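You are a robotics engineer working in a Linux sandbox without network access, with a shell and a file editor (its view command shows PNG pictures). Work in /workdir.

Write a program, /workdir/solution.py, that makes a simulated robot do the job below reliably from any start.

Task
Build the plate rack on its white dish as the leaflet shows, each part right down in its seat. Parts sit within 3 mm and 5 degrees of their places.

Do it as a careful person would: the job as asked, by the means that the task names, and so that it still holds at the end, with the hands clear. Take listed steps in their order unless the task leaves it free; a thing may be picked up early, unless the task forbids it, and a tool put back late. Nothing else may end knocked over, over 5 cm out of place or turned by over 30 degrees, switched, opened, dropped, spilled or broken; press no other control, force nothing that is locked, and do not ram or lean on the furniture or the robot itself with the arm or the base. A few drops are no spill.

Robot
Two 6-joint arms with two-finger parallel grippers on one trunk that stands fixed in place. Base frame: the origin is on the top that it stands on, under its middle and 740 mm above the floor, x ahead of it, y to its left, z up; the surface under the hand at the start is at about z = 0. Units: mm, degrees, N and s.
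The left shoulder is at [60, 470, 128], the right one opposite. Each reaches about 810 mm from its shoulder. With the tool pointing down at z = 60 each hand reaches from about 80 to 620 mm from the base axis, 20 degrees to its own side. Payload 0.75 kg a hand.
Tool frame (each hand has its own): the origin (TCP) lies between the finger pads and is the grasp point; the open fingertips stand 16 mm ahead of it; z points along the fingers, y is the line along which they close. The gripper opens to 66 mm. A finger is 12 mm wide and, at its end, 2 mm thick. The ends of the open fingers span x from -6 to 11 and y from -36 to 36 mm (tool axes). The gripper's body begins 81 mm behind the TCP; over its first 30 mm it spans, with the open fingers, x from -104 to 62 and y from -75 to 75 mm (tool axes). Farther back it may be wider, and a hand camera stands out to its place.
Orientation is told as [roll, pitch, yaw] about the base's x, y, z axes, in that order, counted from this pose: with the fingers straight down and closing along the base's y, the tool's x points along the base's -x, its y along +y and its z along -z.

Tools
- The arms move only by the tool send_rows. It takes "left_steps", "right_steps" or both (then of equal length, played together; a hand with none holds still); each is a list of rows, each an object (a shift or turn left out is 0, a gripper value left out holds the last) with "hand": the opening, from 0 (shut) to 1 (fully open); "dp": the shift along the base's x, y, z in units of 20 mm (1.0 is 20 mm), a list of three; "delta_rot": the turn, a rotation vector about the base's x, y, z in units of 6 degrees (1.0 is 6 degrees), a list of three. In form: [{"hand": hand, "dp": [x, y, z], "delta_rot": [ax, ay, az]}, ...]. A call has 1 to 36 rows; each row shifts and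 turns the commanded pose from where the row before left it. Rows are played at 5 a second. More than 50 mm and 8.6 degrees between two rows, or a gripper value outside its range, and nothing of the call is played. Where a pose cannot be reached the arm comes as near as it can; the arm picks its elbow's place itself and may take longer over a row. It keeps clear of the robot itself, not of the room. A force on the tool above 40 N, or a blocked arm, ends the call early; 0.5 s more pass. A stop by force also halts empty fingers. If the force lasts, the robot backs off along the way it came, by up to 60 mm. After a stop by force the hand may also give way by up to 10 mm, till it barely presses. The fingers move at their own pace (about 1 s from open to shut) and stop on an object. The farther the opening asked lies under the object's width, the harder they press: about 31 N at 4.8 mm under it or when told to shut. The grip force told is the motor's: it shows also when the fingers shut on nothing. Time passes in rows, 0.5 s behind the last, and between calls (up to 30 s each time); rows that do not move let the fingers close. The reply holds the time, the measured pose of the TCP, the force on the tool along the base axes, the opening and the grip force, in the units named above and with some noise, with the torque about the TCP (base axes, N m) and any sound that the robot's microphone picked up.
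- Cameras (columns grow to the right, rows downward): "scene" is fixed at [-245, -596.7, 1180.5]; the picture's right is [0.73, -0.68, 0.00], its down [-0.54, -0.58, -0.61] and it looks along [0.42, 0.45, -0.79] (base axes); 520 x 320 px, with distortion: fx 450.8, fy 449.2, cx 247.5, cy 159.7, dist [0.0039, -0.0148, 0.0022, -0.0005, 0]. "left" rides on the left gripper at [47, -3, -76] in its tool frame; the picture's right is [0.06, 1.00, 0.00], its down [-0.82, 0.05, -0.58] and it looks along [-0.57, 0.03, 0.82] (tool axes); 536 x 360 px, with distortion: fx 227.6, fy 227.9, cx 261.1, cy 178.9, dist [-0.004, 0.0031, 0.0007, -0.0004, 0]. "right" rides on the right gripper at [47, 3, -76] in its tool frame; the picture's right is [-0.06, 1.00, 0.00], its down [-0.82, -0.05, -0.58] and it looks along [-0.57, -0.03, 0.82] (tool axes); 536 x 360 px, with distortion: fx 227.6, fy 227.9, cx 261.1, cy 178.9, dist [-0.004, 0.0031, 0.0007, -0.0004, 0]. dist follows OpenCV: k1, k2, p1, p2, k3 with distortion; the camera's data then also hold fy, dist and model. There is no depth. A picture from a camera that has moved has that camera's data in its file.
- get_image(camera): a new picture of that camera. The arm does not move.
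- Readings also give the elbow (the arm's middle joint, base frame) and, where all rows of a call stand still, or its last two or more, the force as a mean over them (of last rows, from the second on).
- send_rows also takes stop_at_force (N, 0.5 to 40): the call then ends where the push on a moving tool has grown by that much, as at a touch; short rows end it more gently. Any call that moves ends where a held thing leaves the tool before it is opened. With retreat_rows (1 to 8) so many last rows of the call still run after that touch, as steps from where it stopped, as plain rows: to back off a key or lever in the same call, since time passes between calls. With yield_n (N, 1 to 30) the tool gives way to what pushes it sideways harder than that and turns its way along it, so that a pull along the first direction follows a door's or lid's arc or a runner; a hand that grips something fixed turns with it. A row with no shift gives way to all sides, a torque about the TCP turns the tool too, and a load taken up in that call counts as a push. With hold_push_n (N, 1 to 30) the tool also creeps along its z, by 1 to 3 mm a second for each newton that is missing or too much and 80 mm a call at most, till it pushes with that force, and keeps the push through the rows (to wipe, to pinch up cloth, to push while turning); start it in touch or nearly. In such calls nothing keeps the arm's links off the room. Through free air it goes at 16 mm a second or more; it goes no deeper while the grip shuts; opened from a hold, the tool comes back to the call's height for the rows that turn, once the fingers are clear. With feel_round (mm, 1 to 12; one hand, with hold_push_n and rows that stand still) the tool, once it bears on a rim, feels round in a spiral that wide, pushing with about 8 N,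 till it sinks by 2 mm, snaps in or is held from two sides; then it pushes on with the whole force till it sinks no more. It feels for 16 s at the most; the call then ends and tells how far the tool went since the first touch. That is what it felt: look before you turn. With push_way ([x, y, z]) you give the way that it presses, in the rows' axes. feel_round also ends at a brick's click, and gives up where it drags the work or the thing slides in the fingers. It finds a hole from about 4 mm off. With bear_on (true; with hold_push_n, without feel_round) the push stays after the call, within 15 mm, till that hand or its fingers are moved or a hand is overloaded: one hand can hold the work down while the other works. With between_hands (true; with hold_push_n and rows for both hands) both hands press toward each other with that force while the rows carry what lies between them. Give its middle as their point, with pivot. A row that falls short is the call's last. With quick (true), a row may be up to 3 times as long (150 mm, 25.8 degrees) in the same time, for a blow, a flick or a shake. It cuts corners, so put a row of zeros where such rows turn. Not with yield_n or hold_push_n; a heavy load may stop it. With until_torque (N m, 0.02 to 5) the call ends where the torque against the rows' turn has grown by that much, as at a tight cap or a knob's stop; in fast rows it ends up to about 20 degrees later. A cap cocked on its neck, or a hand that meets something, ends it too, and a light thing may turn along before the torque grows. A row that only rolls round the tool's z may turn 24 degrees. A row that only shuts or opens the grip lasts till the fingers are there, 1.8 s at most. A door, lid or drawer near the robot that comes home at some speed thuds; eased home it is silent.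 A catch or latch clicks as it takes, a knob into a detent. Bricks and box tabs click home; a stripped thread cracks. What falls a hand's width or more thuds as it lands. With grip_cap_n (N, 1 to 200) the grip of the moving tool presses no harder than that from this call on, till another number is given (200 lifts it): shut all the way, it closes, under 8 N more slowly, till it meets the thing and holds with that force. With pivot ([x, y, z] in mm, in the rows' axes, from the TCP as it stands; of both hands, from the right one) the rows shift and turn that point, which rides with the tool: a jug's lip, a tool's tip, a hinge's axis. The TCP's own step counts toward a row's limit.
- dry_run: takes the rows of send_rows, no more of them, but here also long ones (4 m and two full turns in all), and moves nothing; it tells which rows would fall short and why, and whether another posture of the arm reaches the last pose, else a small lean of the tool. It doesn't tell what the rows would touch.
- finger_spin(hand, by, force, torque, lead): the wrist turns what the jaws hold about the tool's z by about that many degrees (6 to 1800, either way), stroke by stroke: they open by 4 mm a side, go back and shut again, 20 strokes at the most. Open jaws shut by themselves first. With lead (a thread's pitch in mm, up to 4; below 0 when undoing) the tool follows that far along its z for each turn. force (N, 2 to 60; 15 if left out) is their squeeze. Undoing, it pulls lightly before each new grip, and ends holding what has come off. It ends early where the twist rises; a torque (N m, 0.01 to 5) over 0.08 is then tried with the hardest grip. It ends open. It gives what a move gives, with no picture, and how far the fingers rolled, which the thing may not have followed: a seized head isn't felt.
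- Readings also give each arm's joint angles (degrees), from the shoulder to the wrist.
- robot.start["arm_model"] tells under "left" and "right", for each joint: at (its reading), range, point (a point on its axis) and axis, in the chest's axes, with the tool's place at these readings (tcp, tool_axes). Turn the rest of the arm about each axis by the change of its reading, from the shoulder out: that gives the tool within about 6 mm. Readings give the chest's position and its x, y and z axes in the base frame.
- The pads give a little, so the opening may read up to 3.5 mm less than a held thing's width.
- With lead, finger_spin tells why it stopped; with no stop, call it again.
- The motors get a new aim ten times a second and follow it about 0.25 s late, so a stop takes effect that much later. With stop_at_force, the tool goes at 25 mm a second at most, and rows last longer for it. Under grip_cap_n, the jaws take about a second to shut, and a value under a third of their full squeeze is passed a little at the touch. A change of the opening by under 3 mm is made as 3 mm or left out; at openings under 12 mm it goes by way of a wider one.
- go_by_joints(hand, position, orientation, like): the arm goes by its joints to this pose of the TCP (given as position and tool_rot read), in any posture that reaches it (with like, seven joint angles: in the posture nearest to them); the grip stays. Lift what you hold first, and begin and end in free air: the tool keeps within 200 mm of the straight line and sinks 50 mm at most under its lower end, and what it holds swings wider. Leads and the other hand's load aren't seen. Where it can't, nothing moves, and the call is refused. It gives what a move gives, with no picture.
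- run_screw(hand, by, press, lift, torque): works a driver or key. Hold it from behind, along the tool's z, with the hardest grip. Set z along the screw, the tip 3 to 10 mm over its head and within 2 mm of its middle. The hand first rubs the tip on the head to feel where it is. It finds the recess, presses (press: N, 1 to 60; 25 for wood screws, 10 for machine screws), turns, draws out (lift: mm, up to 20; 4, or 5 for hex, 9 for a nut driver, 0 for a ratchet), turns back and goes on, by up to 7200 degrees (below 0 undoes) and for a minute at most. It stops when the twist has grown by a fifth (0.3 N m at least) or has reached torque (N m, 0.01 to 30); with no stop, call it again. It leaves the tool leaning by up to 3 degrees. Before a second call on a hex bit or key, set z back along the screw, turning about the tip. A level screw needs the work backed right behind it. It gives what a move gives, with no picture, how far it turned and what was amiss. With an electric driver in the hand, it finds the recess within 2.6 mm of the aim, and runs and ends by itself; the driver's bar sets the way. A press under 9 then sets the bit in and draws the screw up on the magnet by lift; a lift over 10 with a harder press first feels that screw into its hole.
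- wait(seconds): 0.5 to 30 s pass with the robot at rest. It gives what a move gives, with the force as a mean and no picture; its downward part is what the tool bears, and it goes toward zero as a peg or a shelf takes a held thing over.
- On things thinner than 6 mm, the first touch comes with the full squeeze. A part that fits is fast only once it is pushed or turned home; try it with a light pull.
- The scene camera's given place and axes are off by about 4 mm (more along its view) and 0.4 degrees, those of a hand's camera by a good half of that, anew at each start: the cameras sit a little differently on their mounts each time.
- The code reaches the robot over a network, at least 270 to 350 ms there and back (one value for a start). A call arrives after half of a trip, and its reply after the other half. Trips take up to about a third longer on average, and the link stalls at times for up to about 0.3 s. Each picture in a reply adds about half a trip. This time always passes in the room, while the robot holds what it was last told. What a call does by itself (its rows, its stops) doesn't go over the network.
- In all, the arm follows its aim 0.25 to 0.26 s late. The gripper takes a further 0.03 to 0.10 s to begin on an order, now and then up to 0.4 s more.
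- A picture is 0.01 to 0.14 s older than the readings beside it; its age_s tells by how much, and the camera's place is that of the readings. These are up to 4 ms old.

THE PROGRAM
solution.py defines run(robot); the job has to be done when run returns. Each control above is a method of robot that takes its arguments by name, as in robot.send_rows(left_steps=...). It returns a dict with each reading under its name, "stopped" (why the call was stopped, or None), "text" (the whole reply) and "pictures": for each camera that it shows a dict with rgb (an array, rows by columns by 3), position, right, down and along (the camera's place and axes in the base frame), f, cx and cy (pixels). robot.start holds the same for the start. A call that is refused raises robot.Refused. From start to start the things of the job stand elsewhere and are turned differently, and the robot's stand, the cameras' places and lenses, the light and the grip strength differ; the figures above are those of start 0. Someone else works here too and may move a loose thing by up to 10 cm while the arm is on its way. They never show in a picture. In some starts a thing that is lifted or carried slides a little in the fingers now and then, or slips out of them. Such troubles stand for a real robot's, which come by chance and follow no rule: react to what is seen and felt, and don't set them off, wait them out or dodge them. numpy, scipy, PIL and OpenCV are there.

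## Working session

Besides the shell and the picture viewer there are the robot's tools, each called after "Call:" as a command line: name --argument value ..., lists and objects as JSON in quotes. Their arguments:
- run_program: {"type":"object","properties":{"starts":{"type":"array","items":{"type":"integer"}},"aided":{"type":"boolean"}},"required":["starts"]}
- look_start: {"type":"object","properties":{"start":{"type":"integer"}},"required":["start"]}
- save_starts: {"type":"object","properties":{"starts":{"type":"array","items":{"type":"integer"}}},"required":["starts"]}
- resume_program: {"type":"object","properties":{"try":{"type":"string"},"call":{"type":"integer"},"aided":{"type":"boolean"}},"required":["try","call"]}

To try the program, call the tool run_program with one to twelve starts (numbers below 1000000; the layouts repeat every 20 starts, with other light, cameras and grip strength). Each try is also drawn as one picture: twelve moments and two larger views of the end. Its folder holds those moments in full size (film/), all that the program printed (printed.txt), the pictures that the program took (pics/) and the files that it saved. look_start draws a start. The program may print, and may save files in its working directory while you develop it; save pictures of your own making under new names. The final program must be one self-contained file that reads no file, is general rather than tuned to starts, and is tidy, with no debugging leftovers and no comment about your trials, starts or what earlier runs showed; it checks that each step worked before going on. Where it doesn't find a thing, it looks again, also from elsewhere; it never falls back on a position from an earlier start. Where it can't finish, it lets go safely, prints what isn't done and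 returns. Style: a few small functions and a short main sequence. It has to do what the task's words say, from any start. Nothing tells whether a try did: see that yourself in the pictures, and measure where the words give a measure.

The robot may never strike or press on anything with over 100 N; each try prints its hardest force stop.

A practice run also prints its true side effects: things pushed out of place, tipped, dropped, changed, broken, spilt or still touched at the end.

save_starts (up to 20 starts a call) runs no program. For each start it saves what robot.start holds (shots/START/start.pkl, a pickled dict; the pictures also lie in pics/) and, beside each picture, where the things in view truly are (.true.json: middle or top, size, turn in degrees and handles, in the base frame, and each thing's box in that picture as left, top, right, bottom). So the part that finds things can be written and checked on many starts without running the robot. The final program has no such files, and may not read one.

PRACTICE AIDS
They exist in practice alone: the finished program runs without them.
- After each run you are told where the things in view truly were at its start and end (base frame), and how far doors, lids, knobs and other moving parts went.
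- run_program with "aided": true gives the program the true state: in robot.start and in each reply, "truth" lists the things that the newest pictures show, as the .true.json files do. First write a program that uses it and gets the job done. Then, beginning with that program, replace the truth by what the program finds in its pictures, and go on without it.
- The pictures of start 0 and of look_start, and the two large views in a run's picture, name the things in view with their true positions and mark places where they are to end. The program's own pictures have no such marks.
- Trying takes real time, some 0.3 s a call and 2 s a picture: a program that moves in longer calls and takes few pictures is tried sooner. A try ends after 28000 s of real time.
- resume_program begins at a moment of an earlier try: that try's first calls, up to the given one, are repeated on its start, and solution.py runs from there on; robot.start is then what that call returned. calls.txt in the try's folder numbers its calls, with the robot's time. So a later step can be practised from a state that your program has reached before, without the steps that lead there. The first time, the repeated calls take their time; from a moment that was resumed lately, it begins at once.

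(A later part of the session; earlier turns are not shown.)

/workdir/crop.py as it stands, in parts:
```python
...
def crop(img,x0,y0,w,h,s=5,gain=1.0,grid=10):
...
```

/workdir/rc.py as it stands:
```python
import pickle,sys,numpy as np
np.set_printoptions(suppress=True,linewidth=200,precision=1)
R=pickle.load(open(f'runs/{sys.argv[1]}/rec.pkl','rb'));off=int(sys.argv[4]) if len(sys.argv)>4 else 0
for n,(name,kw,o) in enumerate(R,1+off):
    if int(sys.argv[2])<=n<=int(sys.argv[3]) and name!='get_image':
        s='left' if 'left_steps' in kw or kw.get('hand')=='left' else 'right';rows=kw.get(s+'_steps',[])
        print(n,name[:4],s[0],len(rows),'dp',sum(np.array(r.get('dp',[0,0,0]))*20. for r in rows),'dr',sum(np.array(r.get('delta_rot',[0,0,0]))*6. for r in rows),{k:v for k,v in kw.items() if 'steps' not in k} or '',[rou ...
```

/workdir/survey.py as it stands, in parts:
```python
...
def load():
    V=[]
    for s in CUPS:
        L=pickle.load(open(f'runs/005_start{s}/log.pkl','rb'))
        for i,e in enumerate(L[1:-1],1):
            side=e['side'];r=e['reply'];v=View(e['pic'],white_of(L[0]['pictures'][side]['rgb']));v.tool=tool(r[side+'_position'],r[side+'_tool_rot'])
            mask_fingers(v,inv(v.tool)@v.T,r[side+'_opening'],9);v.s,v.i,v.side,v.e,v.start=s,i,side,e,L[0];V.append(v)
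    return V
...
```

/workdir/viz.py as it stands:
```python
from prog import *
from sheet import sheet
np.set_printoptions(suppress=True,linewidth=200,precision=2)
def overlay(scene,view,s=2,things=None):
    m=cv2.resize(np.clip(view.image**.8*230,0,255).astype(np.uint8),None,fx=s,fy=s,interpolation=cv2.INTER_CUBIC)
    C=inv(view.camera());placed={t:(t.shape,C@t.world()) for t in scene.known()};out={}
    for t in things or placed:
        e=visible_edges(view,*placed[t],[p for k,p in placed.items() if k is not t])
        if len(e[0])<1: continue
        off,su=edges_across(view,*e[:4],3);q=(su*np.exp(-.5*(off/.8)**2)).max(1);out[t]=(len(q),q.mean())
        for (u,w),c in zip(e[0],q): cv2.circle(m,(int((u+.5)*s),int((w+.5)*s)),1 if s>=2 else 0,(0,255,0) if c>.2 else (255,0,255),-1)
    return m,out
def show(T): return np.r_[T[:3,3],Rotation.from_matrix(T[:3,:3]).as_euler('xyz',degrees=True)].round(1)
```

```bash
cd /workdir; cat src/g_skills.py src/z_debug.py; cat build.py
```

```text
# ---------------------------------------------------------------- seats and grips

class Seat:
    """Where a part belongs: its x axis runs between two points of what bears it, and it sinks in so deep."""

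    def __init__(self, kind, depth, *ends):
        self.kind, self.depth, self.ends, self.part = kind, depth, ends, None

    def world(self):
        return self.part.world()

    def twists(self, size):
        return self.part.twists(size)

    def place(self):
        a, b = (apply(bearer.world(), np.array(point)) for bearer, point in self.ends)
        return at(*(a + b) / 2, yaw=np.degrees(np.arctan2(*(b - a)[1::-1])))

    def miss(self, part):
        """How far a part's foot is beside and above this seat, at its worst end."""
        feet = apply(inv(self.place()) @ part.world(), FEET[self.kind])
        beside = min(np.linalg.norm((feet - FEET[self.kind][::way])[:, :2], axis=1).max() for way in (1, -1))
        return beside, feet[:, 2].max()


FEET = {kind: np.array([(-x, 0, 0), (x, 0, 0)], float)
        for kind, x in dict(bar=95, rail=100, hoop=46, peg=0, cup=65, divider=24.5).items()}
HOOP_DEPTH, PEG_DEPTH, CUP_FLOOR = 22.0, 25.0, 3.0


def rack_seats(dish):
    """All seats in the leaflet's order; like parts go from the far side of the arm that sets them."""
    bars = [Seat("bar", 8, (dish, (-95, y, DISH_FLOOR)), (dish, (95, y, DISH_FLOOR))) for y in BAR_FRAMES]
    rails = [Seat("rail", 25, *[(bar, (x, 0, 15.1)) for bar in bars]) for x in (-BAR_NOTCH, BAR_NOTCH)]
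    hoops = [Seat("hoop", HOOP_DEPTH, *[(rail, (x, 0, 36 - HOOP_DEPTH)) for rail in rails]) for x in RAIL_HOLES]
    pegs = [Seat("peg", PEG_DEPTH, *[(bar, (x + side, 0, 40 - PEG_DEPTH)) for side in (-1, 1)])
            for bar in bars[::-1] for x in (BAR_HOLE, -BAR_HOLE)]
    cup = Seat("cup", 8, (dish, (-65, CUP_FRAME, DISH_FLOOR)), (dish, (65, CUP_FRAME, DISH_FLOOR)))
    divider = Seat("divider", 85 - CUP_FLOOR, (cup, (0, -25, CUP_FLOOR)), (cup, (0, 25, CUP_FLOOR)))
    return bars + rails + hoops + pegs + [cup, divider]


GRIPS = {
    "bar": [pointing_down(x, 0, 34, pitch=lean) for x in (0, -20, 20) for lean in (-10, -20, -30)],
    "rail": [pointing_down(x, 0, 28, pitch=lean) for x, lean in ((0, -20), (0, -30), (-25, -20), (-25, -30), (0, -40))],
    "hoop": [pointing_down(0, 0, 94, roll=roll) for roll in (-25, 25)],
    "peg": [pointing_down(0, 0, 96, pitch=lean) for lean in (0, -10, -20)],
    "cup": [pointing_down(0, 0, 76, pitch=lean) for lean in (0, -15, 15)],
    "divider": [pointing_down(0, 0, 98, pitch=lean) for lean in (0, -15)],
}


def turns_of(kind):
    """The turns about its upright axis that leave a part as it was."""
    return [at(yaw=yaw) for yaw in range(0, 360, 30 if kind == "peg" else 180)]


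def roomiest(points, tool, kind):
    """The most room that the fingers can have round a part and among these points, and the opening for it."""
    width = SHAPES[kind].size[1]
    return max((min((opening - width) / 2, *(clearance(points, tool @ at(z=-back), opening) for back in (0, 20))),
                opening) for opening in np.minimum(width + np.array([16, 12, 8]), FULL_OPENING))


def easiest_turn(arm, kind, T, grip, points, lift):
    """The cost and the turn for gripping a part that is at T; the cost is infinite if there is no way."""
    best = (np.inf, None)
    for turn in turns_of(kind):
        tool = T @ turn @ grip
        q = arm.solve(tool)
        if q is None or arm.solve(raised(tool, lift)) is None or arm.solve(tool @ at(z=-50)) is None:
            continue
        room = roomiest(points, tool, kind)[0]
        if room > 1.5:
            cost = 0.7 * (8 - room) + 0.5 * abs(q[5]) + abs(q[3]) + 4 * max(0, 1 - q[2])
            best = min(best, (cost, turn), key=lambda entry: entry[0])
    return best


def plan(scene, parts, seat):
    """The arm, part, grip and turn that bring one of these parts into the seat most easily, or None."""
    best = (np.inf, None)
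    bearers = [getattr(bearer, "part", bearer) for bearer, _ in seat.ends]
    for arm, (rank, grip) in product(scene.arms, enumerate(GRIPS[seat.kind])):
        set_cost, set_turn = easiest_turn(arm, seat.kind, seat.place(), grip, obstacles(scene, *bearers),
                                          seat.depth + 25)
        for part in parts if set_turn is not None else []:
            take_cost, take_turn = easiest_turn(arm, seat.kind, part.T, grip, obstacles(scene, part), 50)
            cost = 0.5 * rank + set_cost + take_cost
            best = min(best, (cost, (arm, part, take_turn, grip, set_turn)), key=lambda entry: entry[0])
    return best[1]


# ---------------------------------------------------------------- taking and setting parts

def pick(scene, arm, part, turn, grip):
    """Takes a part with this grip and lifts it free; afterwards its own frame is turned to suit the grip."""
    clear = 24 + part.shape.size[2] - grip[2, 3]
    take_turn(scene, arm)
    arm.set_opening(FULL_OPENING)
    travel(scene, arm, part.T @ turn @ grip @ at(z=-clear - 20))
    for back in (clear, 0, 0):
        scene.loosen(part, spread((2, 2, 0), (0, 0, 2)) if back else spread(0.3, 0.3))
        look(scene, arm, part)
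        if back:
            arm.set_opening(roomiest(obstacles(scene, part), part.T @ turn @ grip, part.kind)[1])
        arm.settle(part.T @ turn @ grip @ at(z=-back), within=1.3)
    arm.close()
    if abs(arm.opening - part.shape.size[1] + 1.5) > 3:
        raise Trouble(f"the fingers shut to {arm.opening} mm on the {part.kind}")
    off = twist_of(inv(arm.tool()) @ part.T @ turn @ grip) * (1, 0, 1, part.kind == "hoop", 1, 0)
    scene.put(part, pose_of(off) @ inv(grip), spread((1, 0.5, 1), (0.5, 1, 0.5), grip), holder=arm)
    arm.held, arm.load = part, WEIGHTS[part.kind]
    if part.seat:
        part.seat.part, part.seat = None, None
    arm.slide(raised(arm.tool(), 45), speed=6)
    check_hold(scene, arm, 1)


WEIGHTS = dict(bar=0.08, rail=0.09, hoop=0.06, peg=0.01, cup=0.08, divider=0.02)


def check_hold(scene, arm, slip):
    """Looks at the held part, which may have slid by about this much."""
    part = arm.held
    if arm.opening < part.shape.size[1] - 3.8:
        raise Trouble(f"the {part.kind} has left the fingers")
    scene.loosen(part, part.doubt(slip, 1.5 * slip))
    return look(scene, arm, part)


def let_go(scene, arm):
    """Opens the fingers where they are and backs away."""
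    part = arm.held
    arm.slide(arm.tool(), free=False)
    scene.put(part, part.world(), spread(1, 1), part.twists(scene.size))
    arm.held, arm.load = None, 0.0
    arm.set_opening(roomiest(obstacles(scene, part), arm.tool(), part.kind)[1])
    arm.slide(arm.tool() @ at(z=-45))
    arm.set_opening(FULL_OPENING)


def insert(scene, arm, seat, turn):
    """Brings the held part over its seat, lines it up by sight and lowers it in."""
    part = arm.held
    feet = FEET[seat.kind]

    def goal(nudge=(0, 0)):
        return seat.place() @ at(*nudge) @ turn @ inv(part.T)

    travel(scene, arm, raised(goal(), seat.depth + 22))
    check_hold(scene, arm, 1.5)
    for nudge in [(0, 0), (0, 0), (0.8, 0), (-0.8, 0)]:
        for height in (seat.depth + 12, seat.depth + 5):
            arm.settle(raised(goal(nudge), height), apply(part.T, feet))
            check_hold(scene, arm, 0.2)
        arm.settle(raised(goal(nudge), height), apply(part.T, feet))
        arm.slide(raised(goal(nudge), -4), speed=2.5, free=False)
        above = np.inf
        LOG('lowered', (inv(seat.place()) @ part.world())[:3,3])
        while 2.5 < seat.miss(part)[1] < above - 2:
            above = seat.miss(part)[1]
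            arm.feel_down()
            LOG('felt', (inv(seat.place()) @ part.world())[:3,3])
        check_hold(scene, arm, 1.5)
        LOG('after lower', np.round(seat.miss(part),1))
        if seat.miss(part)[1] < 5:
            return
        arm.slide(raised(arm.tool(), seat.depth + 12 - seat.miss(part)[1]))
        check_hold(scene, arm, 1)
    raise Trouble(f"the {part.kind} does not go into its seat")


def confirm(scene, arm, part, seat):
    """Looks whether a part that was let go sits in its seat, and if so books it there."""
    view = look(scene, arm, part)
    beside, above = seat.miss(part)
    LOG('confirm', round(beside,1), round(above,1))
    if beside > 4 or above > 6:
        raise Trouble(f"the {part.kind} is {beside:.1f} mm beside and {above:.1f} mm above its seat")
    tilt = 0.1 if part.kind in ("bar", "rail", "cup") else 1.5
    scene.put(part, seat.place(), spread((0.7, 0.5, 0.5), (tilt, tilt, 0.3)), seat.ends[0][0].twists(scene.size))
    scene.update(view, [part])
    seat.part, part.seat = part, seat


def move_part(scene, seat, way):
    arm, part, take_turn, grip, set_turn = way
    pick(scene, arm, part, take_turn, grip)
    insert(scene, arm, seat, set_turn)
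    let_go(scene, arm)
    confirm(scene, arm, part, seat)


def fill(scene, seat, seats):
    """Sets a loose part into this seat, by way of a free one if no arm reaches both the part and the seat."""
    parts = [part for part in scene.known() if part.kind == seat.kind and not part.seat]
    way = plan(scene, parts, seat)
    for halfway in [other for other in seats[::-1] if other.kind == seat.kind and not other.part and other is not seat]:
        first = None if way else plan(scene, parts, halfway)
        if first:
            move_part(scene, halfway, first)
            way = plan(scene, [halfway.part], seat)
    if not way:
        raise Trouble(f"no arm can bring a {seat.kind} to its seat")
    move_part(scene, seat, way)


def LOG(*a):
    pass


def build(scene, seats):
    for seat in seats:
        if not seat.part:
            fill(scene, seat, seats)
    for arm in scene.arms:
        park(scene, arm)


def run(robot):
    scene = Scene(robot, SOUGHT + ["hoop"] * 6 + ["peg"] * 4 + ["divider"])
    survey(scene)
    build(scene, rack_seats(scene.things[0]))
import pickle, traceback, time, os, sys, json
np.set_printoptions(suppress=True, linewidth=220, precision=1)
class Rec:
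    def __init__(s, robot): s.r = robot; s.start = robot.start; s.n = 0; s.log = []; s.truth = robot.start.get('truth'); s.clock = 0
    def __getattr__(s, name):
        f = getattr(s.r, name)
        def g(**kw):
            out = f(**kw); s.n += 1
            o = {k: v for k, v in out.items() if k not in ('pictures', 'text')}
            o['pictures'] = {c: {k: v for k, v in p.items() if k != 'rgb'} for c, p in out.get('pictures', {}).items()}
            if out.get('stopped') or 'sound' in out.get('text', '') or 'heard' in out.get('text', ''): LOG('!!', out.get('stopped'), [l for l in out['text'].splitlines() if 'sound' in l or 'heard' in l])
            s.log.append((name, kw, o)); s.clock = out.get('clock', s.clock)
            if name == 'get_image': s.truth = out.get('truth')
            else: s.last = out
            return out
        return g
    def __reduce__(s): return (dict, ())
import types
_m = types.ModuleType('prog'); sys.modules['prog'] = _m
for _c in (Scene, Thing, Arm, Shape, Seat, View): _c.__module__ = 'prog'; setattr(_m, _c.__name__, _c)
REC = None; LF = None
def LOG(*a):
    print('%4d %5.0f' % (REC.n, REC.clock), *a, file=LF, flush=True)
def show(T): return np.r_[T[:3, 3], Rotation.from_matrix(T[:3, :3]).as_euler('xyz', degrees=True)].round(1)
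def overlay(scene, view, s=2):
    m = cv2.resize(np.clip(view.image ** .8 * 230, 0, 255).astype(np.uint8), None, fx=s, fy=s, interpolation=cv2.INTER_CUBIC)
    C = inv(view.camera()); placed = {t: (t.shape, C @ t.world()) for t in scene.known()}; out = {}
    for t in placed:
        e = visible_edges(view, *placed[t], [p for k, p in placed.items() if k is not t])
        if len(e[0]) < 1: continue
        off, su = edges_across(view, *e[:4], 3); q = (su * np.exp(-.5 * (off / .8) ** 2)).max(1); out[t] = (len(q), q.mean())
        for (u, w), c in zip(e[0], q): cv2.circle(m, (int((u + .5) * s), int((w + .5) * s)), 1, (0, 255, 0) if c > .2 else (255, 0, 255), -1)
    return m, out
NAMES = dict(bar='cross bar', rail='long rail', hoop='plate hoop', peg='glass peg', cup='cutlery cup', divider='cup divider')
def true_of(scene, t):
    tr = REC.truth
    if not tr or t.kind not in NAMES: return ''
    tr = tr['things'] if isinstance(tr, dict) else tr
    dish = scene.things[0].T; D = at(305.5, 0, 16) @ inv(dish) @ at(yaw=0); c = apply(D @ t.world(), t.shape.size * (0, 0, .5))
    c0 = [x for x in tr if x['name'] == NAMES[t.kind]]
    if not c0: return ''
    x = min(c0, key=lambda x: np.linalg.norm(c - x['centre']))
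    return 'true %s yaw %s tilt %s err %s' % (np.array(x['centre']), x['yaw'], x['tilt'], (c - x['centre']).round(1))
_look = look
def look(scene, arm, *needed):
    pic = arm.picture; box = []
    arm.picture = lambda: (box.append(pic()), box[0])[1]
    try: return _look(scene, arm, *needed)
    finally:
        del arm.picture
        if box:
            m, out = overlay(scene, box[0]); cv2.putText(m, str(REC.n), (8, 30), 0, 1, (255, 255, 0), 2)
            cv2.imwrite('ov_%04d.jpg' % REC.n, m[:, :, ::-1], [1, 88])
            LOG('look', arm.side[0], show(arm.tool()), 'op', arm.opening, ' '.join('%s%s:%d/%.2f' % (t.kind[:3], '' if t.matched else '?', *v) for t, v in out.items() if v[0] > 40 or t in needed))
            for t in needed:
                LOG('    ', t.kind, 'held' if t.holder else '', show(t.T), 'dish:', show(inv(scene.things[0].T) @ t.world()), true_of(scene, t))
def logged(name):
    f = globals()[name]
    def g(*a, **k):
        LOG('>', name)
        try: return f(*a, **k)
        except Trouble as e: LOG('TROUBLE in', name, e); raise
    globals()[name] = g
for _n in ('pick', 'insert', 'let_go', 'confirm'): logged(_n)
_fill = fill
def fill(scene, seat, seats):
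    pickle.dump((scene, seats, seats.index(seat)), open('snap_%04d.pkl' % REC.n, 'wb'))
    LOG('=== fill', seats.index(seat), seat.kind)
    return _fill(scene, seat, seats)
_run = run
RESUME = None
def run(robot):
    global REC, LF
    REC = Rec(robot); LF = open('log.txt', 'w'); t0 = time.process_time()
    try:
        if RESUME:
            scene, seats, k = pickle.load(open(RESUME, 'rb')); REC.n = int(RESUME[-8:-4])
            for a in scene.arms: a.robot = REC; a.read(robot.start)
            for t in scene.things: t.shape = SHAPES[t.kind]
            build(scene, seats)
        else: _run(REC)
    except Exception as e:
        LOG(traceback.format_exc()); print('EXC', REC.n, repr(e))
    finally:
        pickle.dump(REC.log, open('rec.pkl', 'wb')); print('calls', REC.n, 'clock', REC.clock, 'cpu', round(time.process_time() - t0))
import glob,sys
parts=sorted(glob.glob('/workdir/src/[a-y]_*.py'))
s=''.join(open(p).read() for p in parts).rstrip()+'\n'
open('/workdir/prog.py','w').write(s)
if len(sys.argv)>1:
    if sys.argv[1]=='debug': s+='\n\n'+open('/workdir/src/z_debug.py').read()
    if len(sys.argv)>2: s=s.replace('RESUME = None','RESUME = %r'%('/workdir/runs/%s/snap_%04d.pkl'%(sys.argv[2],int(sys.argv[3]))))
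    open('/workdir/solution.py','w').write(s)
print(len(s.splitlines()),'lines')
```

```bash
cd /workdir; ls runs | tail; ls runs/014_start7 | head -100 | tr '\n' ' '; cat lg.sh; echo; grep -n "fill" runs/014_start7/log.txt runs/014_start3/log.txt; tail -60 runs/014_start7/log.txt | cut -c1-260
```

```text
010_start3
010_start7
011_start3
011_start7
012_start3
012_start7
013_start3
013_start7
014_start3
014_start7
calls.txt film film.png log.txt ov_0029.jpg ov_0032.jpg ov_0034.jpg ov_0038.jpg ov_0040.jpg ov_0042.jpg ov_0044.jpg ov_0049.jpg ov_0054.jpg ov_0056.jpg ov_0059.jpg ov_0061.jpg ov_0065.jpg ov_0068.jpg ov_0071.jpg ov_0073.jpg ov_0075.jpg ov_0080.jpg ov_0082.jpg ov_0085.jpg ov_0087.jpg ov_0091.jpg ov_0093.jpg ov_0095.jpg ov_0097.jpg ov_0103.jpg ov_0108.jpg ov_0111.jpg ov_0114.jpg ov_0116.jpg ov_0119.jpg ov_0121.jpg ov_0125.jpg ov_0127.jpg ov_0129.jpg ov_0134.jpg ov_0137.jpg ov_0140.jpg ov_0143.jpg ov_0147.jpg ov_0149.jpg ov_0151.jpg ov_0153.jpg ov_0155.jpg ov_0160.jpg ov_0162.jpg ov_0165.jpg ov_0167.jpg ov_0170.jpg ov_0172.jpg ov_0176.jpg ov_0179.jpg pics printed.txt rec.pkl snap_0026.pkl snap_0054.pkl snap_0080.pkl snap_0108.pkl snap_0134.pkl snap_0160.pkl solution.py #!/bin/bash
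# lg.sh run from to : compact log
grep -v -e '^  File' -e '^    ' runs/$1/log.txt | awk -v a=${2:-0} -v b=${3:-99999} '$1>=a && $1<=b' | sed -e 's/  */ /g' -e 's/\[ /[/g' -e 's/; the commanded pose is now the measured one//' -e 's/the left tool went since the first touch//' -e "s/'hold_push_n': 9, 'push_way': .0, 0, -1., //" | cut -c1-${W:-200}

runs/014_start7/log.txt:1:  26    64 === fill 0 bar
runs/014_start7/log.txt:41:  54   152 === fill 1 bar
runs/014_start7/log.txt:79:  80   208 === fill 2 rail
runs/014_start7/log.txt:120: 108   265 === fill 3 rail
runs/014_start7/log.txt:158: 134   320 === fill 4 hoop
runs/014_start7/log.txt:196: 160   378 === fill 5 hoop
runs/014_start7/log.txt:240:    fill(scene, seat, seats)
runs/014_start7/log.txt:242:  File "solution.py", line 1251, in fill
runs/014_start7/log.txt:243:    return _fill(scene, seat, seats)
runs/014_start7/log.txt:244:  File "solution.py", line 1162, in fill
runs/014_start3/log.txt:1:  26    63 === fill 0 bar
runs/014_start3/log.txt:40:  54   152 === fill 1 bar
runs/014_start3/log.txt:85:  87   221 === fill 2 rail
runs/014_start3/log.txt:128: 114   293 === fill 3 rail
runs/014_start3/log.txt:172: 143   348 === fill 4 hoop
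runs/014_start3/log.txt:194:    fill(scene, seat, seats)
runs/014_start3/log.txt:196:  File "solution.py", line 1251, in fill
runs/014_start3/log.txt:197:    return _fill(scene, seat, seats)
runs/014_start3/log.txt:198:  File "solution.py", line 1162, in fill
 163   388   settle [-1.3  9.4 18.8]
 164   390   settle [-0.2 -0.8 -0.8]
 165   390 look l [ 289.6  378.5  138.6 -155.1   -0.3  179.8] op 21.8 dis?:67/0.13 hoo:181/0.58 rai:54/0.57 bar:64/0.60 hoo:44/0.39 hoo:47/0.29 hoo:62/0.35 hoo:55/0.39
 165   390      hoop  [289.5 368.3  19.9   0.2   0.2  -0.4] dish: [-15.9 369.2   3.8   0.2   0.1  -0.2] true [291. 368.  69.] yaw -90.0 tilt 0 err [-1.3  1.   0.2]
 165   390   settle [-0.1 10.6 24.7]
 166   394   settle [ 0.5 -0.4  0.5]
 167   394 look l [ 290.4  367.   114.  -155.3   -0.2  179.5] op 21.8 hoo:137/0.57 hoo:52/0.34 hoo:55/0.37
 167   394      hoop  [289.5 368.6  20.    0.3   0.2  -0.2] dish: [-16.  369.2   3.9   0.3   0.1  -0. ] true [291. 368.  69.] yaw -90.0 tilt 0 err [-1.3  0.9  0.3]
 167   394   settle [ 0.6 -1.   0. ]
 170   400 look l [ 290.2  367.1  160.1 -155.1    0.2  179.5] op 1.7 hoo:231/0.58 rai:65/0.58 hoo:53/0.25 hoo:65/0.38 hoo:60/0.37 hoo:42/0.39
 170   400      hoop held [   0.3   41.    83.2 -154.2    0.2 -179.8] dish: [-14.8 369.   51.2   0.9  -0.5  -0.5] true [292. 367. 115.] yaw -91.0 tilt 1 err [-1.8  1.2  1.5]
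 170   400 > insert
 172   407 look l [ 305.5   -7.5  188.4 -154.3   -0.7 -179.3] op 1.7 dis:168/0.42 peg:60/0.44 cup:220/0.47 rai:109/0.56 rai:74/0.59 bar:56/0.54 hoo:42/0.41 div:47/0.43
 172   407      hoop held [   0.3   42.5   82.1 -153.2    0.3 -179.9] dish: [-0.3 -5.  79.9  1.1  0.3  0.9] true [305.  -6. 146.] yaw -89.0 tilt 0 err [ 0.5  0.1 -0.8]
 172   407   settle [-1.1  0.6 10.4 -1.2  1.1  9.8]
 173   410   settle [ 1.8  1.3 -0.   1.8  0.9  0.4]
 174   412   settle [-1.9 -0.9 -1.  -1.9 -0.8 -1.1]
 175   414   settle [0.2 1.2 0.3 0.2 1.3 0.4]
 176   414 look l [ 306.8   -5.9  178.  -153.4   -0.3 -179.4] op 1.7 dis:168/0.43 peg:60/0.49 cup:218/0.46 rai:102/0.54 rai:78/0.61 bar:54/0.59 hoo:42/0.41 div:48/0.47
 176   414      hoop held [   0.1   43.4   82.2 -152.6    0.4 -179.9] dish: [ 1.9 -3.9 69.   0.8 -0.2  0.7] true [307.  -5. 136.] yaw -89.0 tilt 1 err [ 0.3  0.4 -1.7]
 176   414   settle [1.  1.7 6.1 1.  2.  6.3]
 177   416   settle [ 1.3  1.  -0.2  1.3  1.5 -0.3]
 178   418   settle [-0.2  0.7 -0.6 -0.2  0.6 -0.4]
 179   418 look l [ 305.6   -6.   170.7 -152.4   -0.2 -179.6] op 1.7 dis:174/0.46 peg:53/0.46 cup:214/0.47 rai:97/0.53 rai:79/0.60 bar:49/0.57 hoo:43/0.39 div:49/0.49
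 179   418      hoop held [   0.2   44.2   82.1 -152.1    0.3 -179.9] dish: [ 0.9 -4.8 61.3  0.3 -0.2  0.5] true [306.  -6. 129.] yaw -90.0 tilt 2 err [ 0.2  0.9 -2.3]
 179   418   settle [-0.   1.  -1.5 -0.   0.8 -1.3]
 180   421   settle [ 0.5 -0.5  0.9  0.5 -0.6  1. ]
 181   425 lowered [ 1.9 -4.3  6.5]
 182   425 !! stopped in row 5 (left hand): the held thing left the tool; the commanded pose is now the measured one []
 182   430 send {'hold_push_n': 9, 'push_way': [0, 0, -1], 'feel_round': 2.5} ['the left tool went since the first touch: [-1.3, 0.8, -13.0]'] [0.6, -0.2, 0.2]
 182   430 felt [-0.3 -1.6 -6.8]
 182   430 TROUBLE in insert the hoop has left the fingers
 182   430 Traceback (most recent call last):
  File "solution.py", line 1263, in run
    else: _run(REC)
          ~~~~^^^^^
  File "solution.py", line 1180, in run
    build(scene, rack_seats(scene.things[0]))
    ~~~~~^^^^^^^^^^^^^^^^^^^^^^^^^^^^^^^^^^^^
  File "solution.py", line 1172, in build
    fill(scene, seat, seats)
    ~~~~^^^^^^^^^^^^^^^^^^^^
  File "solution.py", line 1251, in fill
    return _fill(scene, seat, seats)
  File "solution.py", line 1162, in fill
    move_part(scene, seat, way)
    ~~~~~~~~~^^^^^^^^^^^^^^^^^^
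  File "solution.py", line 1146, in move_part
    insert(scene, arm, seat, set_turn)
    ~~~~~~^^^^^^^^^^^^^^^^^^^^^^^^^^^^
  File "solution.py", line 1243, in g
    try: return f(*a, **k)
                ~^^^^^^^^^
  File "solution.py", line 1121, in insert
    check_hold(scene, arm, 1.5)
    ~~~~~~~~~~^^^^^^^^^^^^^^^^^
  File "solution.py", line 1083, in check_hold
    raise Trouble(f"the {part.kind} has left the fingers")
<run_path>.Trouble: the hoop has left the fingers
```

View /workdir/runs/014_start7/ov_0179.jpg

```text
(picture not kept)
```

View /workdir/runs/014_start7/film.png

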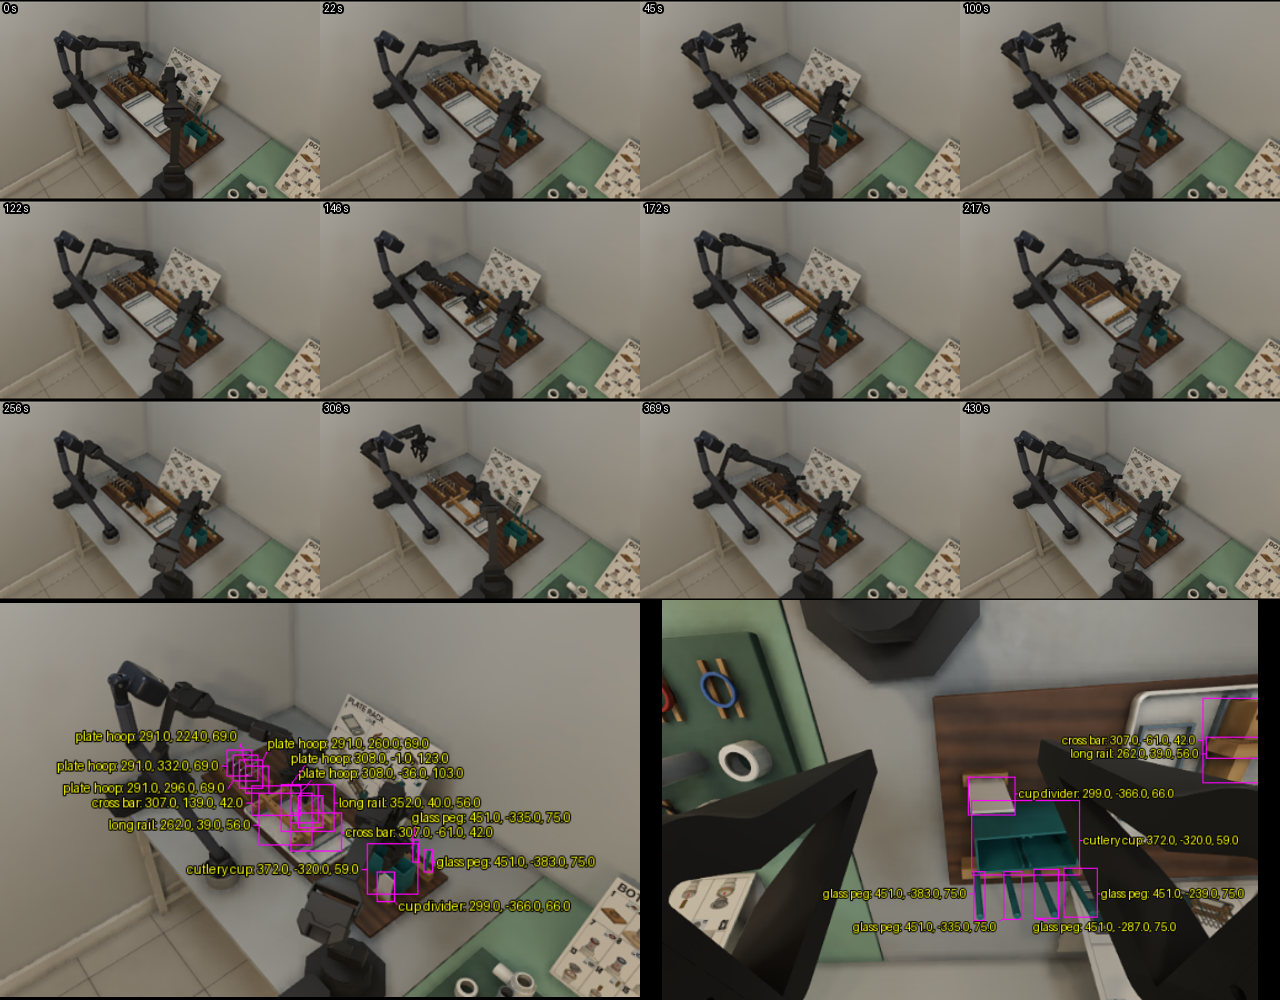

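View /workdir/runs/014_start7/ov_0167.jpg

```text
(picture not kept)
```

```bash
cd /workdir; ls runs/014_start7/pics | tail -8; cat crop.py; python - <<'E'
import json,glob
d=json.load(open(sorted(glob.glob('/workdir/shots/7/**/*scene*.true.json',recursive=True))[0]))
t=d['things'] if isinstance(d,dict) and 'things' in d else d
for x in t: print({k:v for k,v in x.items() if k!='box'})
E
python rc.py 014_start7 176 182 | cut -c1-220
```

```text
200_left.json
200_left.png
202_left.json
202_left.png
207_left.json
207_left.png
210_left.json
210_left.png
import pickle,cv2,numpy as np
def crop(img,x0,y0,w,h,s=5,gain=1.0,grid=10):
    m=cv2.resize(np.clip(img[y0:y0+h,x0:x0+w].astype(float)*gain,0,255).astype(np.uint8),None,fx=s,fy=s,interpolation=cv2.INTER_CUBIC)
    m=np.ascontiguousarray(m)
    if grid:
        for x in range(-(-x0//grid)*grid,x0+w,grid):
            X=int((x-x0+.5)*s);cv2.line(m,(X,0),(X,5),(255,255,0),1)
            if x%(2*grid)==0: cv2.putText(m,str(x),(X-10,16),0,.35,(255,255,0),1)
        for y in range(-(-y0//grid)*grid,y0+h,grid):
            Y=int((y-y0+.5)*s);cv2.line(m,(0,Y),(5,Y),(255,255,0),1)
            if y%(2*grid)==0: cv2.putText(m,str(y),(6,Y+4),0,.35,(255,255,0),1)
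    return m
{'name': 'cross bar', 'centre': [421.0, 314.0, 36.0], 'size': [190.0, 18.0, 40.0], 'yaw': -90.0, 'tilt': 0, 'foot_top_z': [16.0, 56.0]}
{'name': 'cross bar', 'centre': [457.0, 246.0, 36.0], 'size': [190.0, 18.0, 40.0], 'yaw': 90.0, 'tilt': 0, 'foot_top_z': [16.0, 56.0]}
{'name': 'long rail', 'centre': [446.0, -1.0, 34.0], 'size': [250.0, 16.0, 36.0], 'yaw': -90.0, 'tilt': 0, 'foot_top_z': [16.0, 52.0]}
{'name': 'long rail', 'centre': [492.0, -1.0, 34.0], 'size': [250.0, 16.0, 36.0], 'yaw': -90.0, 'tilt': 0, 'foot_top_z': [16.0, 52.0]}
{'name': 'plate hoop', 'centre': [291.0, 404.0, 69.0], 'size': [6.0, 98.0, 99.0], 'yaw': -90.0, 'tilt': 0, 'foot_top_z': [20.0, 119.0]}
{'name': 'plate hoop', 'centre': [291.0, 368.0, 69.0], 'size': [6.0, 98.0, 99.0], 'yaw': -90.0, 'tilt': 0, 'foot_top_z': [20.0, 119.0]}
{'name': 'plate hoop', 'centre': [291.0, 332.0, 69.0], 'size': [6.0, 98.0, 99.0], 'yaw': -90.0, 'tilt': 0, 'foot_top_z': [20.0, 119.0]}
{'name': 'plate hoop', 'centre': [291.0, 296.0, 69.0], 'size': [6.0, 98.0, 99.0], 'yaw': -90.0, 'tilt': 0, 'foot_top_z': [20.0, 119.0]}
{'name': 'plate hoop', 'centre': [291.0, 260.0, 69.0], 'size': [6.0, 98.0, 99.0], 'yaw': -90.0, 'tilt': 0, 'foot_top_z': [20.0, 119.0]}
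{'name': 'plate hoop', 'centre': [291.0, 224.0, 69.0], 'size': [6.0, 98.0, 99.0], 'yaw': -90.0, 'tilt': 0, 'foot_top_z': [20.0, 119.0]}
{'name': 'glass peg', 'centre': [451.0, -239.0, 75.0], 'size': [10.0, 10.0, 110.0], 'yaw': -90.0, 'tilt': 0, 'foot_top_z': [20.0, 130.0]}
{'name': 'glass peg', 'centre': [451.0, -287.0, 75.0], 'size': [10.0, 10.0, 110.0], 'yaw': -90.0, 'tilt': 0, 'foot_top_z': [20.0, 130.0]}
{'name': 'glass peg', 'centre': [451.0, -335.0, 75.0], 'size': [10.0, 10.0, 110.0], 'yaw': -90.0, 'tilt': 0, 'foot_top_z': [20.0, 130.0]}
{'name': 'glass peg', 'centre': [451.0, -383.0, 75.0], 'size': [10.0, 10.0, 110.0], 'yaw': -90.0, 'tilt': 0, 'foot_top_z': [20.0, 130.0]}
{'name': 'cutlery cup', 'centre': [372.0, -320.0, 59.0], 'size': [56.0, 130.0, 85.0], 'yaw': 3.0, 'tilt': 0, 'foot_top_z': [16.0, 101.0]}
{'name': 'cup divider', 'centre': [299.0, -366.0, 66.0], 'size': [49.0, 4.0, 100.0], 'yaw': -90.0, 'tilt': 3, 'foot_top_z': [16.0, 116.0]}
177 send l 5 dp [-2.8  2.3  3.5] dr [-1.9 -0.3 -0.1]   -> [306.1, -13.6, 167.4] [-25.6, -3.9, 0.7] F [1.9, -4.1, 0.2] 1.7 416.3 
178 send l 5 dp [-3.6 -1.9  0.2] dr [-0.1 -0.  -0.5]   -> [304.2, -13.7, 167.2] [-25.9, -4.1, 0.3] F [1.0, -2.0, -0.9] 1.7 418.2 
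180 send l 5 dp [ 3.3 -0.1  2.3] dr [-0.7 -0.   0.4]   -> [304.8, -14.8, 168.7] [-26.5, -4.0, 0.4] F [0.9, -0.6, 0.3] 1.7 420.9 
181 send l 17 dp [ -1.5  -0.7 -48.9] dr [ 1.8  1.1 -0.5]   -> [305.0, -17.0, 147.5] [-27.5, -4.3, 0.5] F [0.5, 0.7, 9.7] 0.0 425.1 
182 send l 5 dp [0. 0. 0.] dr [0. 0. 0.] {'hold_push_n': 9, 'push_way': [0, 0, -1], 'feel_round': 2.5}  -> [303.7, -16.4, 134.2] [-26.2, -3.8, 0.2] F [0.6, -0.2, 0.2] 0.0 430.1 stopped in row 5 (left hand): the held thin
```

```bash
cd /workdir; python - <<'E'
import cv2,numpy as np,glob
from crop import crop
fs=sorted(glob.glob('runs/014_start7/pics/*_left.png'))
print(fs[-8:])
ims=[crop(cv2.imread(f),250,0,130,70,s=5) for f in fs[-4:]]
cv2.imwrite('v/tip.png',np.vstack([np.hstack(ims[:2]),np.hstack(ims[2:])]))
E
./lg.sh 014_start7 134 160
```

```text
['runs/014_start7/pics/189_left.png', 'runs/014_start7/pics/191_left.png', 'runs/014_start7/pics/195_left.png', 'runs/014_start7/pics/197_left.png', 'runs/014_start7/pics/200_left.png', 'runs/014_start7/pics/202_left.png', 'runs/014_start7/pics/207_left.png', 'runs/014_start7/pics/210_left.png']
 134 320 look r [351.4 14.8 105. -179.8 30.2 -90.1] op 65.8 dis:50/0.31 hoo:51/0.53 rai:86/0.55 rai:51/0.71 bar:63/0.54 hoo:83/0.24 hoo?:48/0.19 hoo:48/0.25 hoo:59/0.26 hoo:50/0.33 hoo:43/0.27
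 134 320 rail [350.8 35.8 38.3 0. -0.4 89.9] dish: [46.4 38.5 22.5 0. -0.4 90.1] true [352. 40. 56.] yaw -90.0 tilt 0 err [-0.1 -1.7 0.5]
 134 320 confirm 0.7 1.9
 134 320 === fill 4 hoop
 134 320 > pick
 137 332 look l [288.8 427. 158.4 -154.2 -0.3 179.5] op 65.8 dis?:69/0.10 hoo:283/0.54 rai:41/0.56 bar:49/0.64 hoo:49/0.35 hoo:46/0.42 hoo:56/0.35 hoo:49/0.31 hoo:96/0.37 hoo:62/0.41
 137 332 hoop [289.7 403. 20. -0.5 0.3 -0.3] dish: [-16. 404.9 4.1 -0.5 0.2 -0.1] true [291. 404. 69.] yaw -90.0 tilt 0 err [-1.3 1.3 0.5]
 138 335 settle [-1.7 11.7 18.3]
 139 337 settle [0. 0.1 -0.8]
 140 337 look l [289.7 416.7 138.7 -154.3 -0.4 179.8] op 21.0 hoo:174/0.57 hoo:44/0.38 hoo:49/0.36 hoo:59/0.37 hoo:55/0.44
 140 337 hoop [288.8 404.1 20. -0.4 0.2 -0.3] dish: [-16. 405. 4.1 -0.4 0.2 -0.1] true [291. 404. 69.] yaw -90.0 tilt 0 err [-1.4 1.3 0.5]
 140 337 settle [0.5 12. 24.7]
 141 341 settle [1.3 -0.8 2.3]
 142 342 settle [0.5 -1.1 -0.4]
 143 342 look l [289.7 403.7 113. -154.6 0.1 179.9] op 21.0 dis?:51/0.09 hoo:117/0.56 hoo:53/0.32 hoo:55/0.40
 143 342 hoop [288.6 404.9 20.2 -0.3 0.3 -0.2] dish: [-16.1 405.2 4.3 -0.3 0.2 -0. ] true [291. 404. 69.] yaw -90.0 tilt 0 err [-1.4 1.5 0.6]
 143 342 settle [0.7 -1.6 -1.2]
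 144 345 settle [-0.7 1. 0.8]
 147 350 look l [289.3 406.9 160.1 -155. -0.4 179.4] op 1.7 dis?:71/0.13 hoo:226/0.57 rai:47/0.61 bar:60/0.58 hoo:45/0.35 hoo:56/0.35 hoo:66/0.28 hoo:60/0.38 hoo:42/0.40
 147 350 hoop held [-0.7 40.3 85.9 -154.7 -0.2 -179.7] dish: [-15.8 407.7 49.2 0.3 0.4 -0.8] true [291. 405. 115.] yaw -91.0 tilt 1 err [-1. 2.4 -0.4]
 147 350 > insert
 149 358 look l [303.8 -37.4 187.7 -154.9 -0.1 -179.1] op 1.7 dis:126/0.37 peg:41/0.50 cup:243/0.47 rai:110/0.60 rai:72/0.57 bar:56/0.46 div:43/0.45 hoo:42/0.35 div:55/0.45
 149 358 hoop held [-1. 40.3 86.3 -154.7 -0. -179.6] dish: [0.4 -36.5 76.5 0.2 -0. 0.7] true [306. -36. 144.] yaw -89.0 tilt 0 err [-0.2 -0.6 -2.1]
 149 358 settle [-0.4 -0.5 6.7 -0.4 -0.2 6.7]
 150 361 settle [0.5 1. 0.3 0.5 1. 0.3]
 151 361 look l [304.7 -36.4 180.4 -154.9 -0.1 -179.2] op 1.7 dis:127/0.39 peg:41/0.48 cup:243/0.48 rai:100/0.59 rai:69/0.63 bar:53/0.51 div:44/0.47 hoo:41/0.35 div:51/0.46
 151 361 hoop held [-0.8 40.9 86.4 -154.4 -0.2 -179.6] dish: [1.2 -34.9 68.9 0.5 0.1 0.5] true [307. -35. 137.] yaw -89.0 tilt 1 err [-0.2 -0.4 -2.8]
 151 361 settle [0.4 1. 6.3 0.4 1.1 6.1]
 152 364 settle [-0.1 -0.3 0.6 -0.1 -0.6 0.4]
 153 364 look l [304.2 -37. 174.3 -154.2 -0. -179.4] op 1.7 dis:122/0.39 cup:240/0.50 rai:92/0.58 rai:68/0.64 bar:50/0.56 div:44/0.46 hoo:42/0.34 div:53/0.47
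 153 364 hoop held [-0.8 41.4 86.7 -154. -0.3 -179.6] dish: [0.9 -36.3 62.2 0.2 0. 0.3] true [306. -36. 131.] yaw -90.0 tilt 1 err [0.5 -0.5 -3.4]
 153 364 settle [0. -0.3 -0.4 0. -0.6 -0.5]
 154 369 lowered [1.9 -2.9 -0.7]
 155 369 look l [305.8 -38.2 146.7 -153.3 0.3 -178.9] op 1.7 dis:112/0.36 cup:236/0.49 rai:59/0.52 rai:55/0.64 div:42/0.47 hoo:37/0.40
 155 369 hoop held [0. 43.2 85.8 -152.7 -0.9 -179.5] dish: [2.2 -37. 34.6 0.6 0.3 0.5] true [308. -36. 103.] yaw -89.0 tilt 0 err [-0. -1.4 -3. ]
 155 369 after lower [1.7 -0.8]
 155 369 > let_go
 159 378 > confirm
 160 378 look l [305.5 -18.5 187.3 -153.1 0.8 -178.7] op 65.8 dis:174/0.47 cup:212/0.48 rai:73/0.63 rai:77/0.63 bar:77/0.53 hoo:65/0.40 div:53/0.51
 160 378 hoop [306.1 -36.9 50.1 1.2 0.6 0.2] dish: [2.1 -35.5 34.1 1.2 0.5 0.4] true [308. -35. 103.] yaw -89.0 tilt 0 err [-0. -1.5 -3.6]
 160 378 confirm 1.2 -1.2
 160 378 === fill 5 hoop
 160 378 > pick
```

View /workdir/v/tip.png

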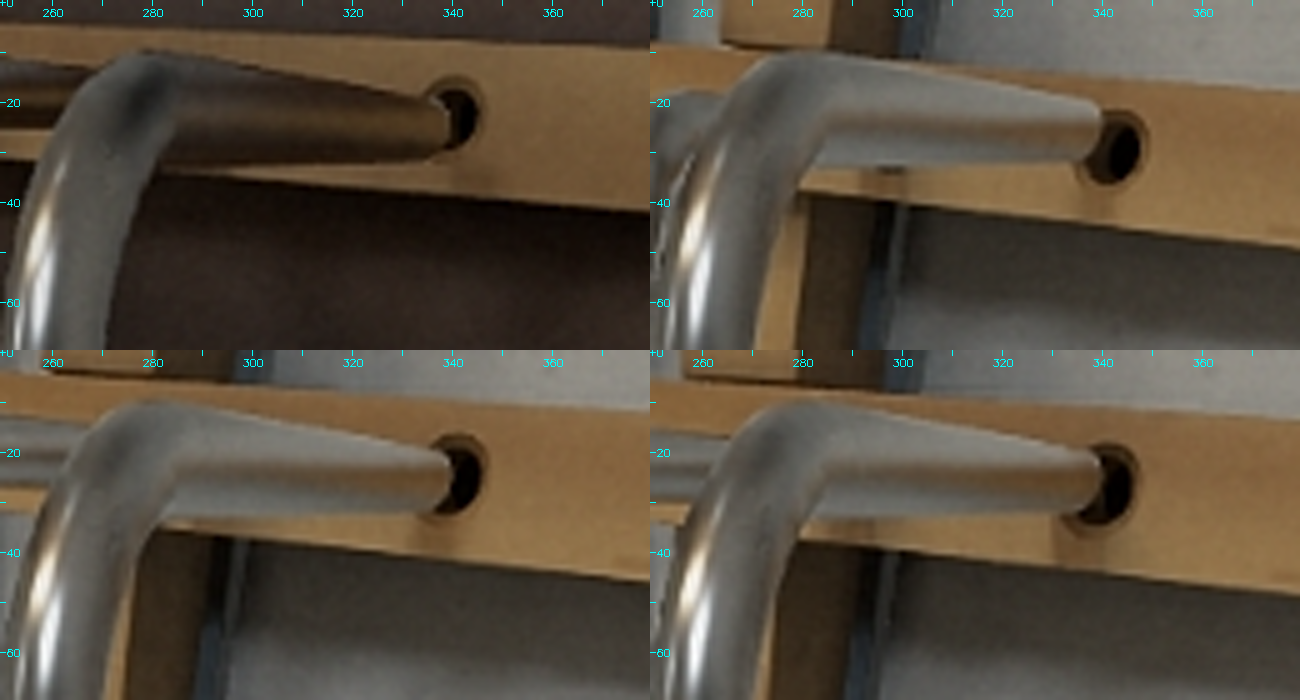

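```bash
cd /workdir; python - <<'E'
import pickle
L=pickle.load(open('runs/014_start7/rec.pkl','rb'))
for i,(n,kw,o) in enumerate(L,1):
    if n=='send_rows' and (i in range(34,50) or i in range(143,160) or i>166):
        print(i,o['left_opening'],o['left_finger_force'],o['left_ft_force'],o['left_ft_torque'])
E
cat rc.py; cat fake.py | head -50
```

```text
35 26.0 0.0 [3.8, -3.6, -0.8] [0.05, 0.04, 0.02]
36 17.6 23.1 [1.5, -1.5, 0.5] [-0.01, -0.02, 0.01]
37 17.6 23.1 [1.9, 0.4, -2.5] [-0.06, -0.09, -0.01]
39 17.6 22.8 [2.0, -8.4, 0.4] [0.08, 0.07, 0.03]
41 17.6 23.0 [2.6, -8.0, -0.3] [0.09, 0.05, -0.02]
43 17.6 23.6 [0.3, -1.2, -0.7] [0.13, 0.08, 0.05]
45 17.6 23.2 [0.6, 1.5, -1.5] [-0.04, 0.01, -0.01]
46 17.6 22.9 [-2.3, 7.6, -1.1] [-0.12, -0.04, -0.03]
47 17.6 23.4 [0.7, -0.7, -1.8] [-0.06, -0.05, -0.04]
48 17.6 23.2 [-0.3, 0.7, 6.9] [0.09, 0.18, 0.1]
144 21.0 0.1 [0.6, -1.1, -2.0] [-0.01, -0.1, 0.02]
145 1.7 23.1 [0.9, -0.3, -0.3] [0.01, -0.09, 0.07]
146 1.7 23.3 [-0.8, 0.5, -2.7] [-0.05, -0.1, 0.02]
148 1.7 23.2 [2.7, -5.1, 0.3] [0.05, 0.07, 0.0]
150 1.7 23.2 [3.5, -5.2, 0.5] [0.07, 0.04, 0.01]
152 1.7 22.9 [1.9, -5.6, 0.8] [0.09, 0.04, -0.02]
154 1.7 23.2 [1.4, -2.4, 9.6] [0.11, 0.09, 0.03]
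156 1.7 23.2 [-0.9, 0.3, 3.9] [-0.07, 0.04, -0.01]
157 21.6 0.1 [0.0, -0.1, 0.1] [-0.09, 0.01, 0.03]
158 21.6 0.1 [0.0, 0.6, -2.2] [-0.11, 0.02, 0.02]
159 65.8 0.1 [1.1, -0.6, -1.7] [-0.06, -0.05, 0.01]
168 1.7 23.1 [0.1, 2.6, 4.2] [0.02, 0.14, 0.0]
169 1.7 23.0 [0.3, 0.7, -2.3] [-0.02, -0.08, 0.04]
171 1.7 22.9 [0.7, -0.7, 2.0] [0.1, 0.02, -0.04]
173 1.7 23.3 [2.7, -3.7, 0.5] [0.08, 0.02, 0.0]
174 1.7 23.4 [-1.7, 1.9, -0.9] [-0.02, 0.01, 0.02]
175 1.7 23.2 [-2.4, 3.5, -1.0] [-0.09, -0.02, 0.03]
177 1.7 23.3 [1.9, -4.1, 0.2] [0.08, 0.06, -0.01]
178 1.7 23.5 [1.0, -2.0, -0.9] [-0.07, -0.07, 0.08]
180 1.7 22.9 [0.9, -0.6, 0.3] [0.03, -0.05, -0.02]
181 0.0 19.9 [0.5, 0.7, 9.7] [0.14, 0.04, 0.03]
182 0.0 18.2 [0.6, -0.2, 0.2] [-0.05, 0.03, -0.02]
import pickle,sys,numpy as np
np.set_printoptions(suppress=True,linewidth=200,precision=1)
R=pickle.load(open(f'runs/{sys.argv[1]}/rec.pkl','rb'));off=int(sys.argv[4]) if len(sys.argv)>4 else 0
for n,(name,kw,o) in enumerate(R,1+off):
    if int(sys.argv[2])<=n<=int(sys.argv[3]) and name!='get_image':
        s='left' if 'left_steps' in kw or kw.get('hand')=='left' else 'right';rows=kw.get(s+'_steps',[])
        print(n,name[:4],s[0],len(rows),'dp',sum(np.array(r.get('dp',[0,0,0]))*20. for r in rows),'dr',sum(np.array(r.get('delta_rot',[0,0,0]))*6. for r in rows),{k:v for k,v in kw.items() if 'steps' not in k} or '',[round(r['hand']*66) for r in rows if 'hand' in r][:1] or '','->',o[s+'_position'],o[s+'_tool_rot'],'F',o[s+'_ft_force'],o[s+'_opening'],o['clock'],o['stopped'] or '')
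from viz import *
import pickle,time
class Fake:
    """ideal kinematic robot, for testing logic"""
    def __init__(s,start):
        s.start=start;s.r=dict(start);s.rows=0;s.calls=0;s.a={k:Arm(s,k,None) for k in('left','right')}
    def send_rows(s,**kw):
        s.calls+=1
        for k,a in s.a.items():
            rows=kw.get(k+'_steps',[]);assert len(rows)<=36;s.rows+=len(rows)
            for r in rows:
                dp=np.array(r.get('dp',[0,0,0]))*20;dr=np.array(r.get('delta_rot',[0,0,0]))*6;assert np.linalg.norm(dp)<50 and np.linalg.norm(dr)<8.6
                a.command=pose(a.command[:3,3]+dp,Rotation.from_rotvec(dr,degrees=True).as_matrix()@a.command[:3,:3])
                if not hasattr(a,'qc'): a.qc=a.q
                a.qc,ok=a.invert(a.chain,a.command,a.qc);assert ok
                c=a.qc+GIVE_PER_LOAD*a.weight_torques(a.qc);a.q=np.clip(a.q,c-DEAD_BAND*1.1,c+DEAD_BAND*1.1)
                if 'hand' in r: a.opening=r['hand']*66
            T=a.chain(a.q)[0];s.r[k+'_position']=T[:3,3];s.r[k+'_tool_rot']=show(T@at(pitch=180))[3:];s.r[k+'_joint angles']=np.insert(np.degrees(a.q),2,0);s.r[k+'_opening']=a.opening
        s.r['stopped']=None;return dict(s.r)
    def get_image(s,camera):
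        a=s.a[camera];p=dict(s.start['pictures'][camera]);C=a.chain(a.q)[0]@a.camera_place;p.update(position=C[:3,3],right=C[:3,0],down=C[:3,1],along=C[:3,2]);return {'pictures':{camera:p}}
if __name__=='__main__':
    import solution
    f=Fake(pickle.load(open('shots/3/start.pkl','rb')));t=time.time();solution.run(f);print(f.rows,f.calls,time.time()-t)
```

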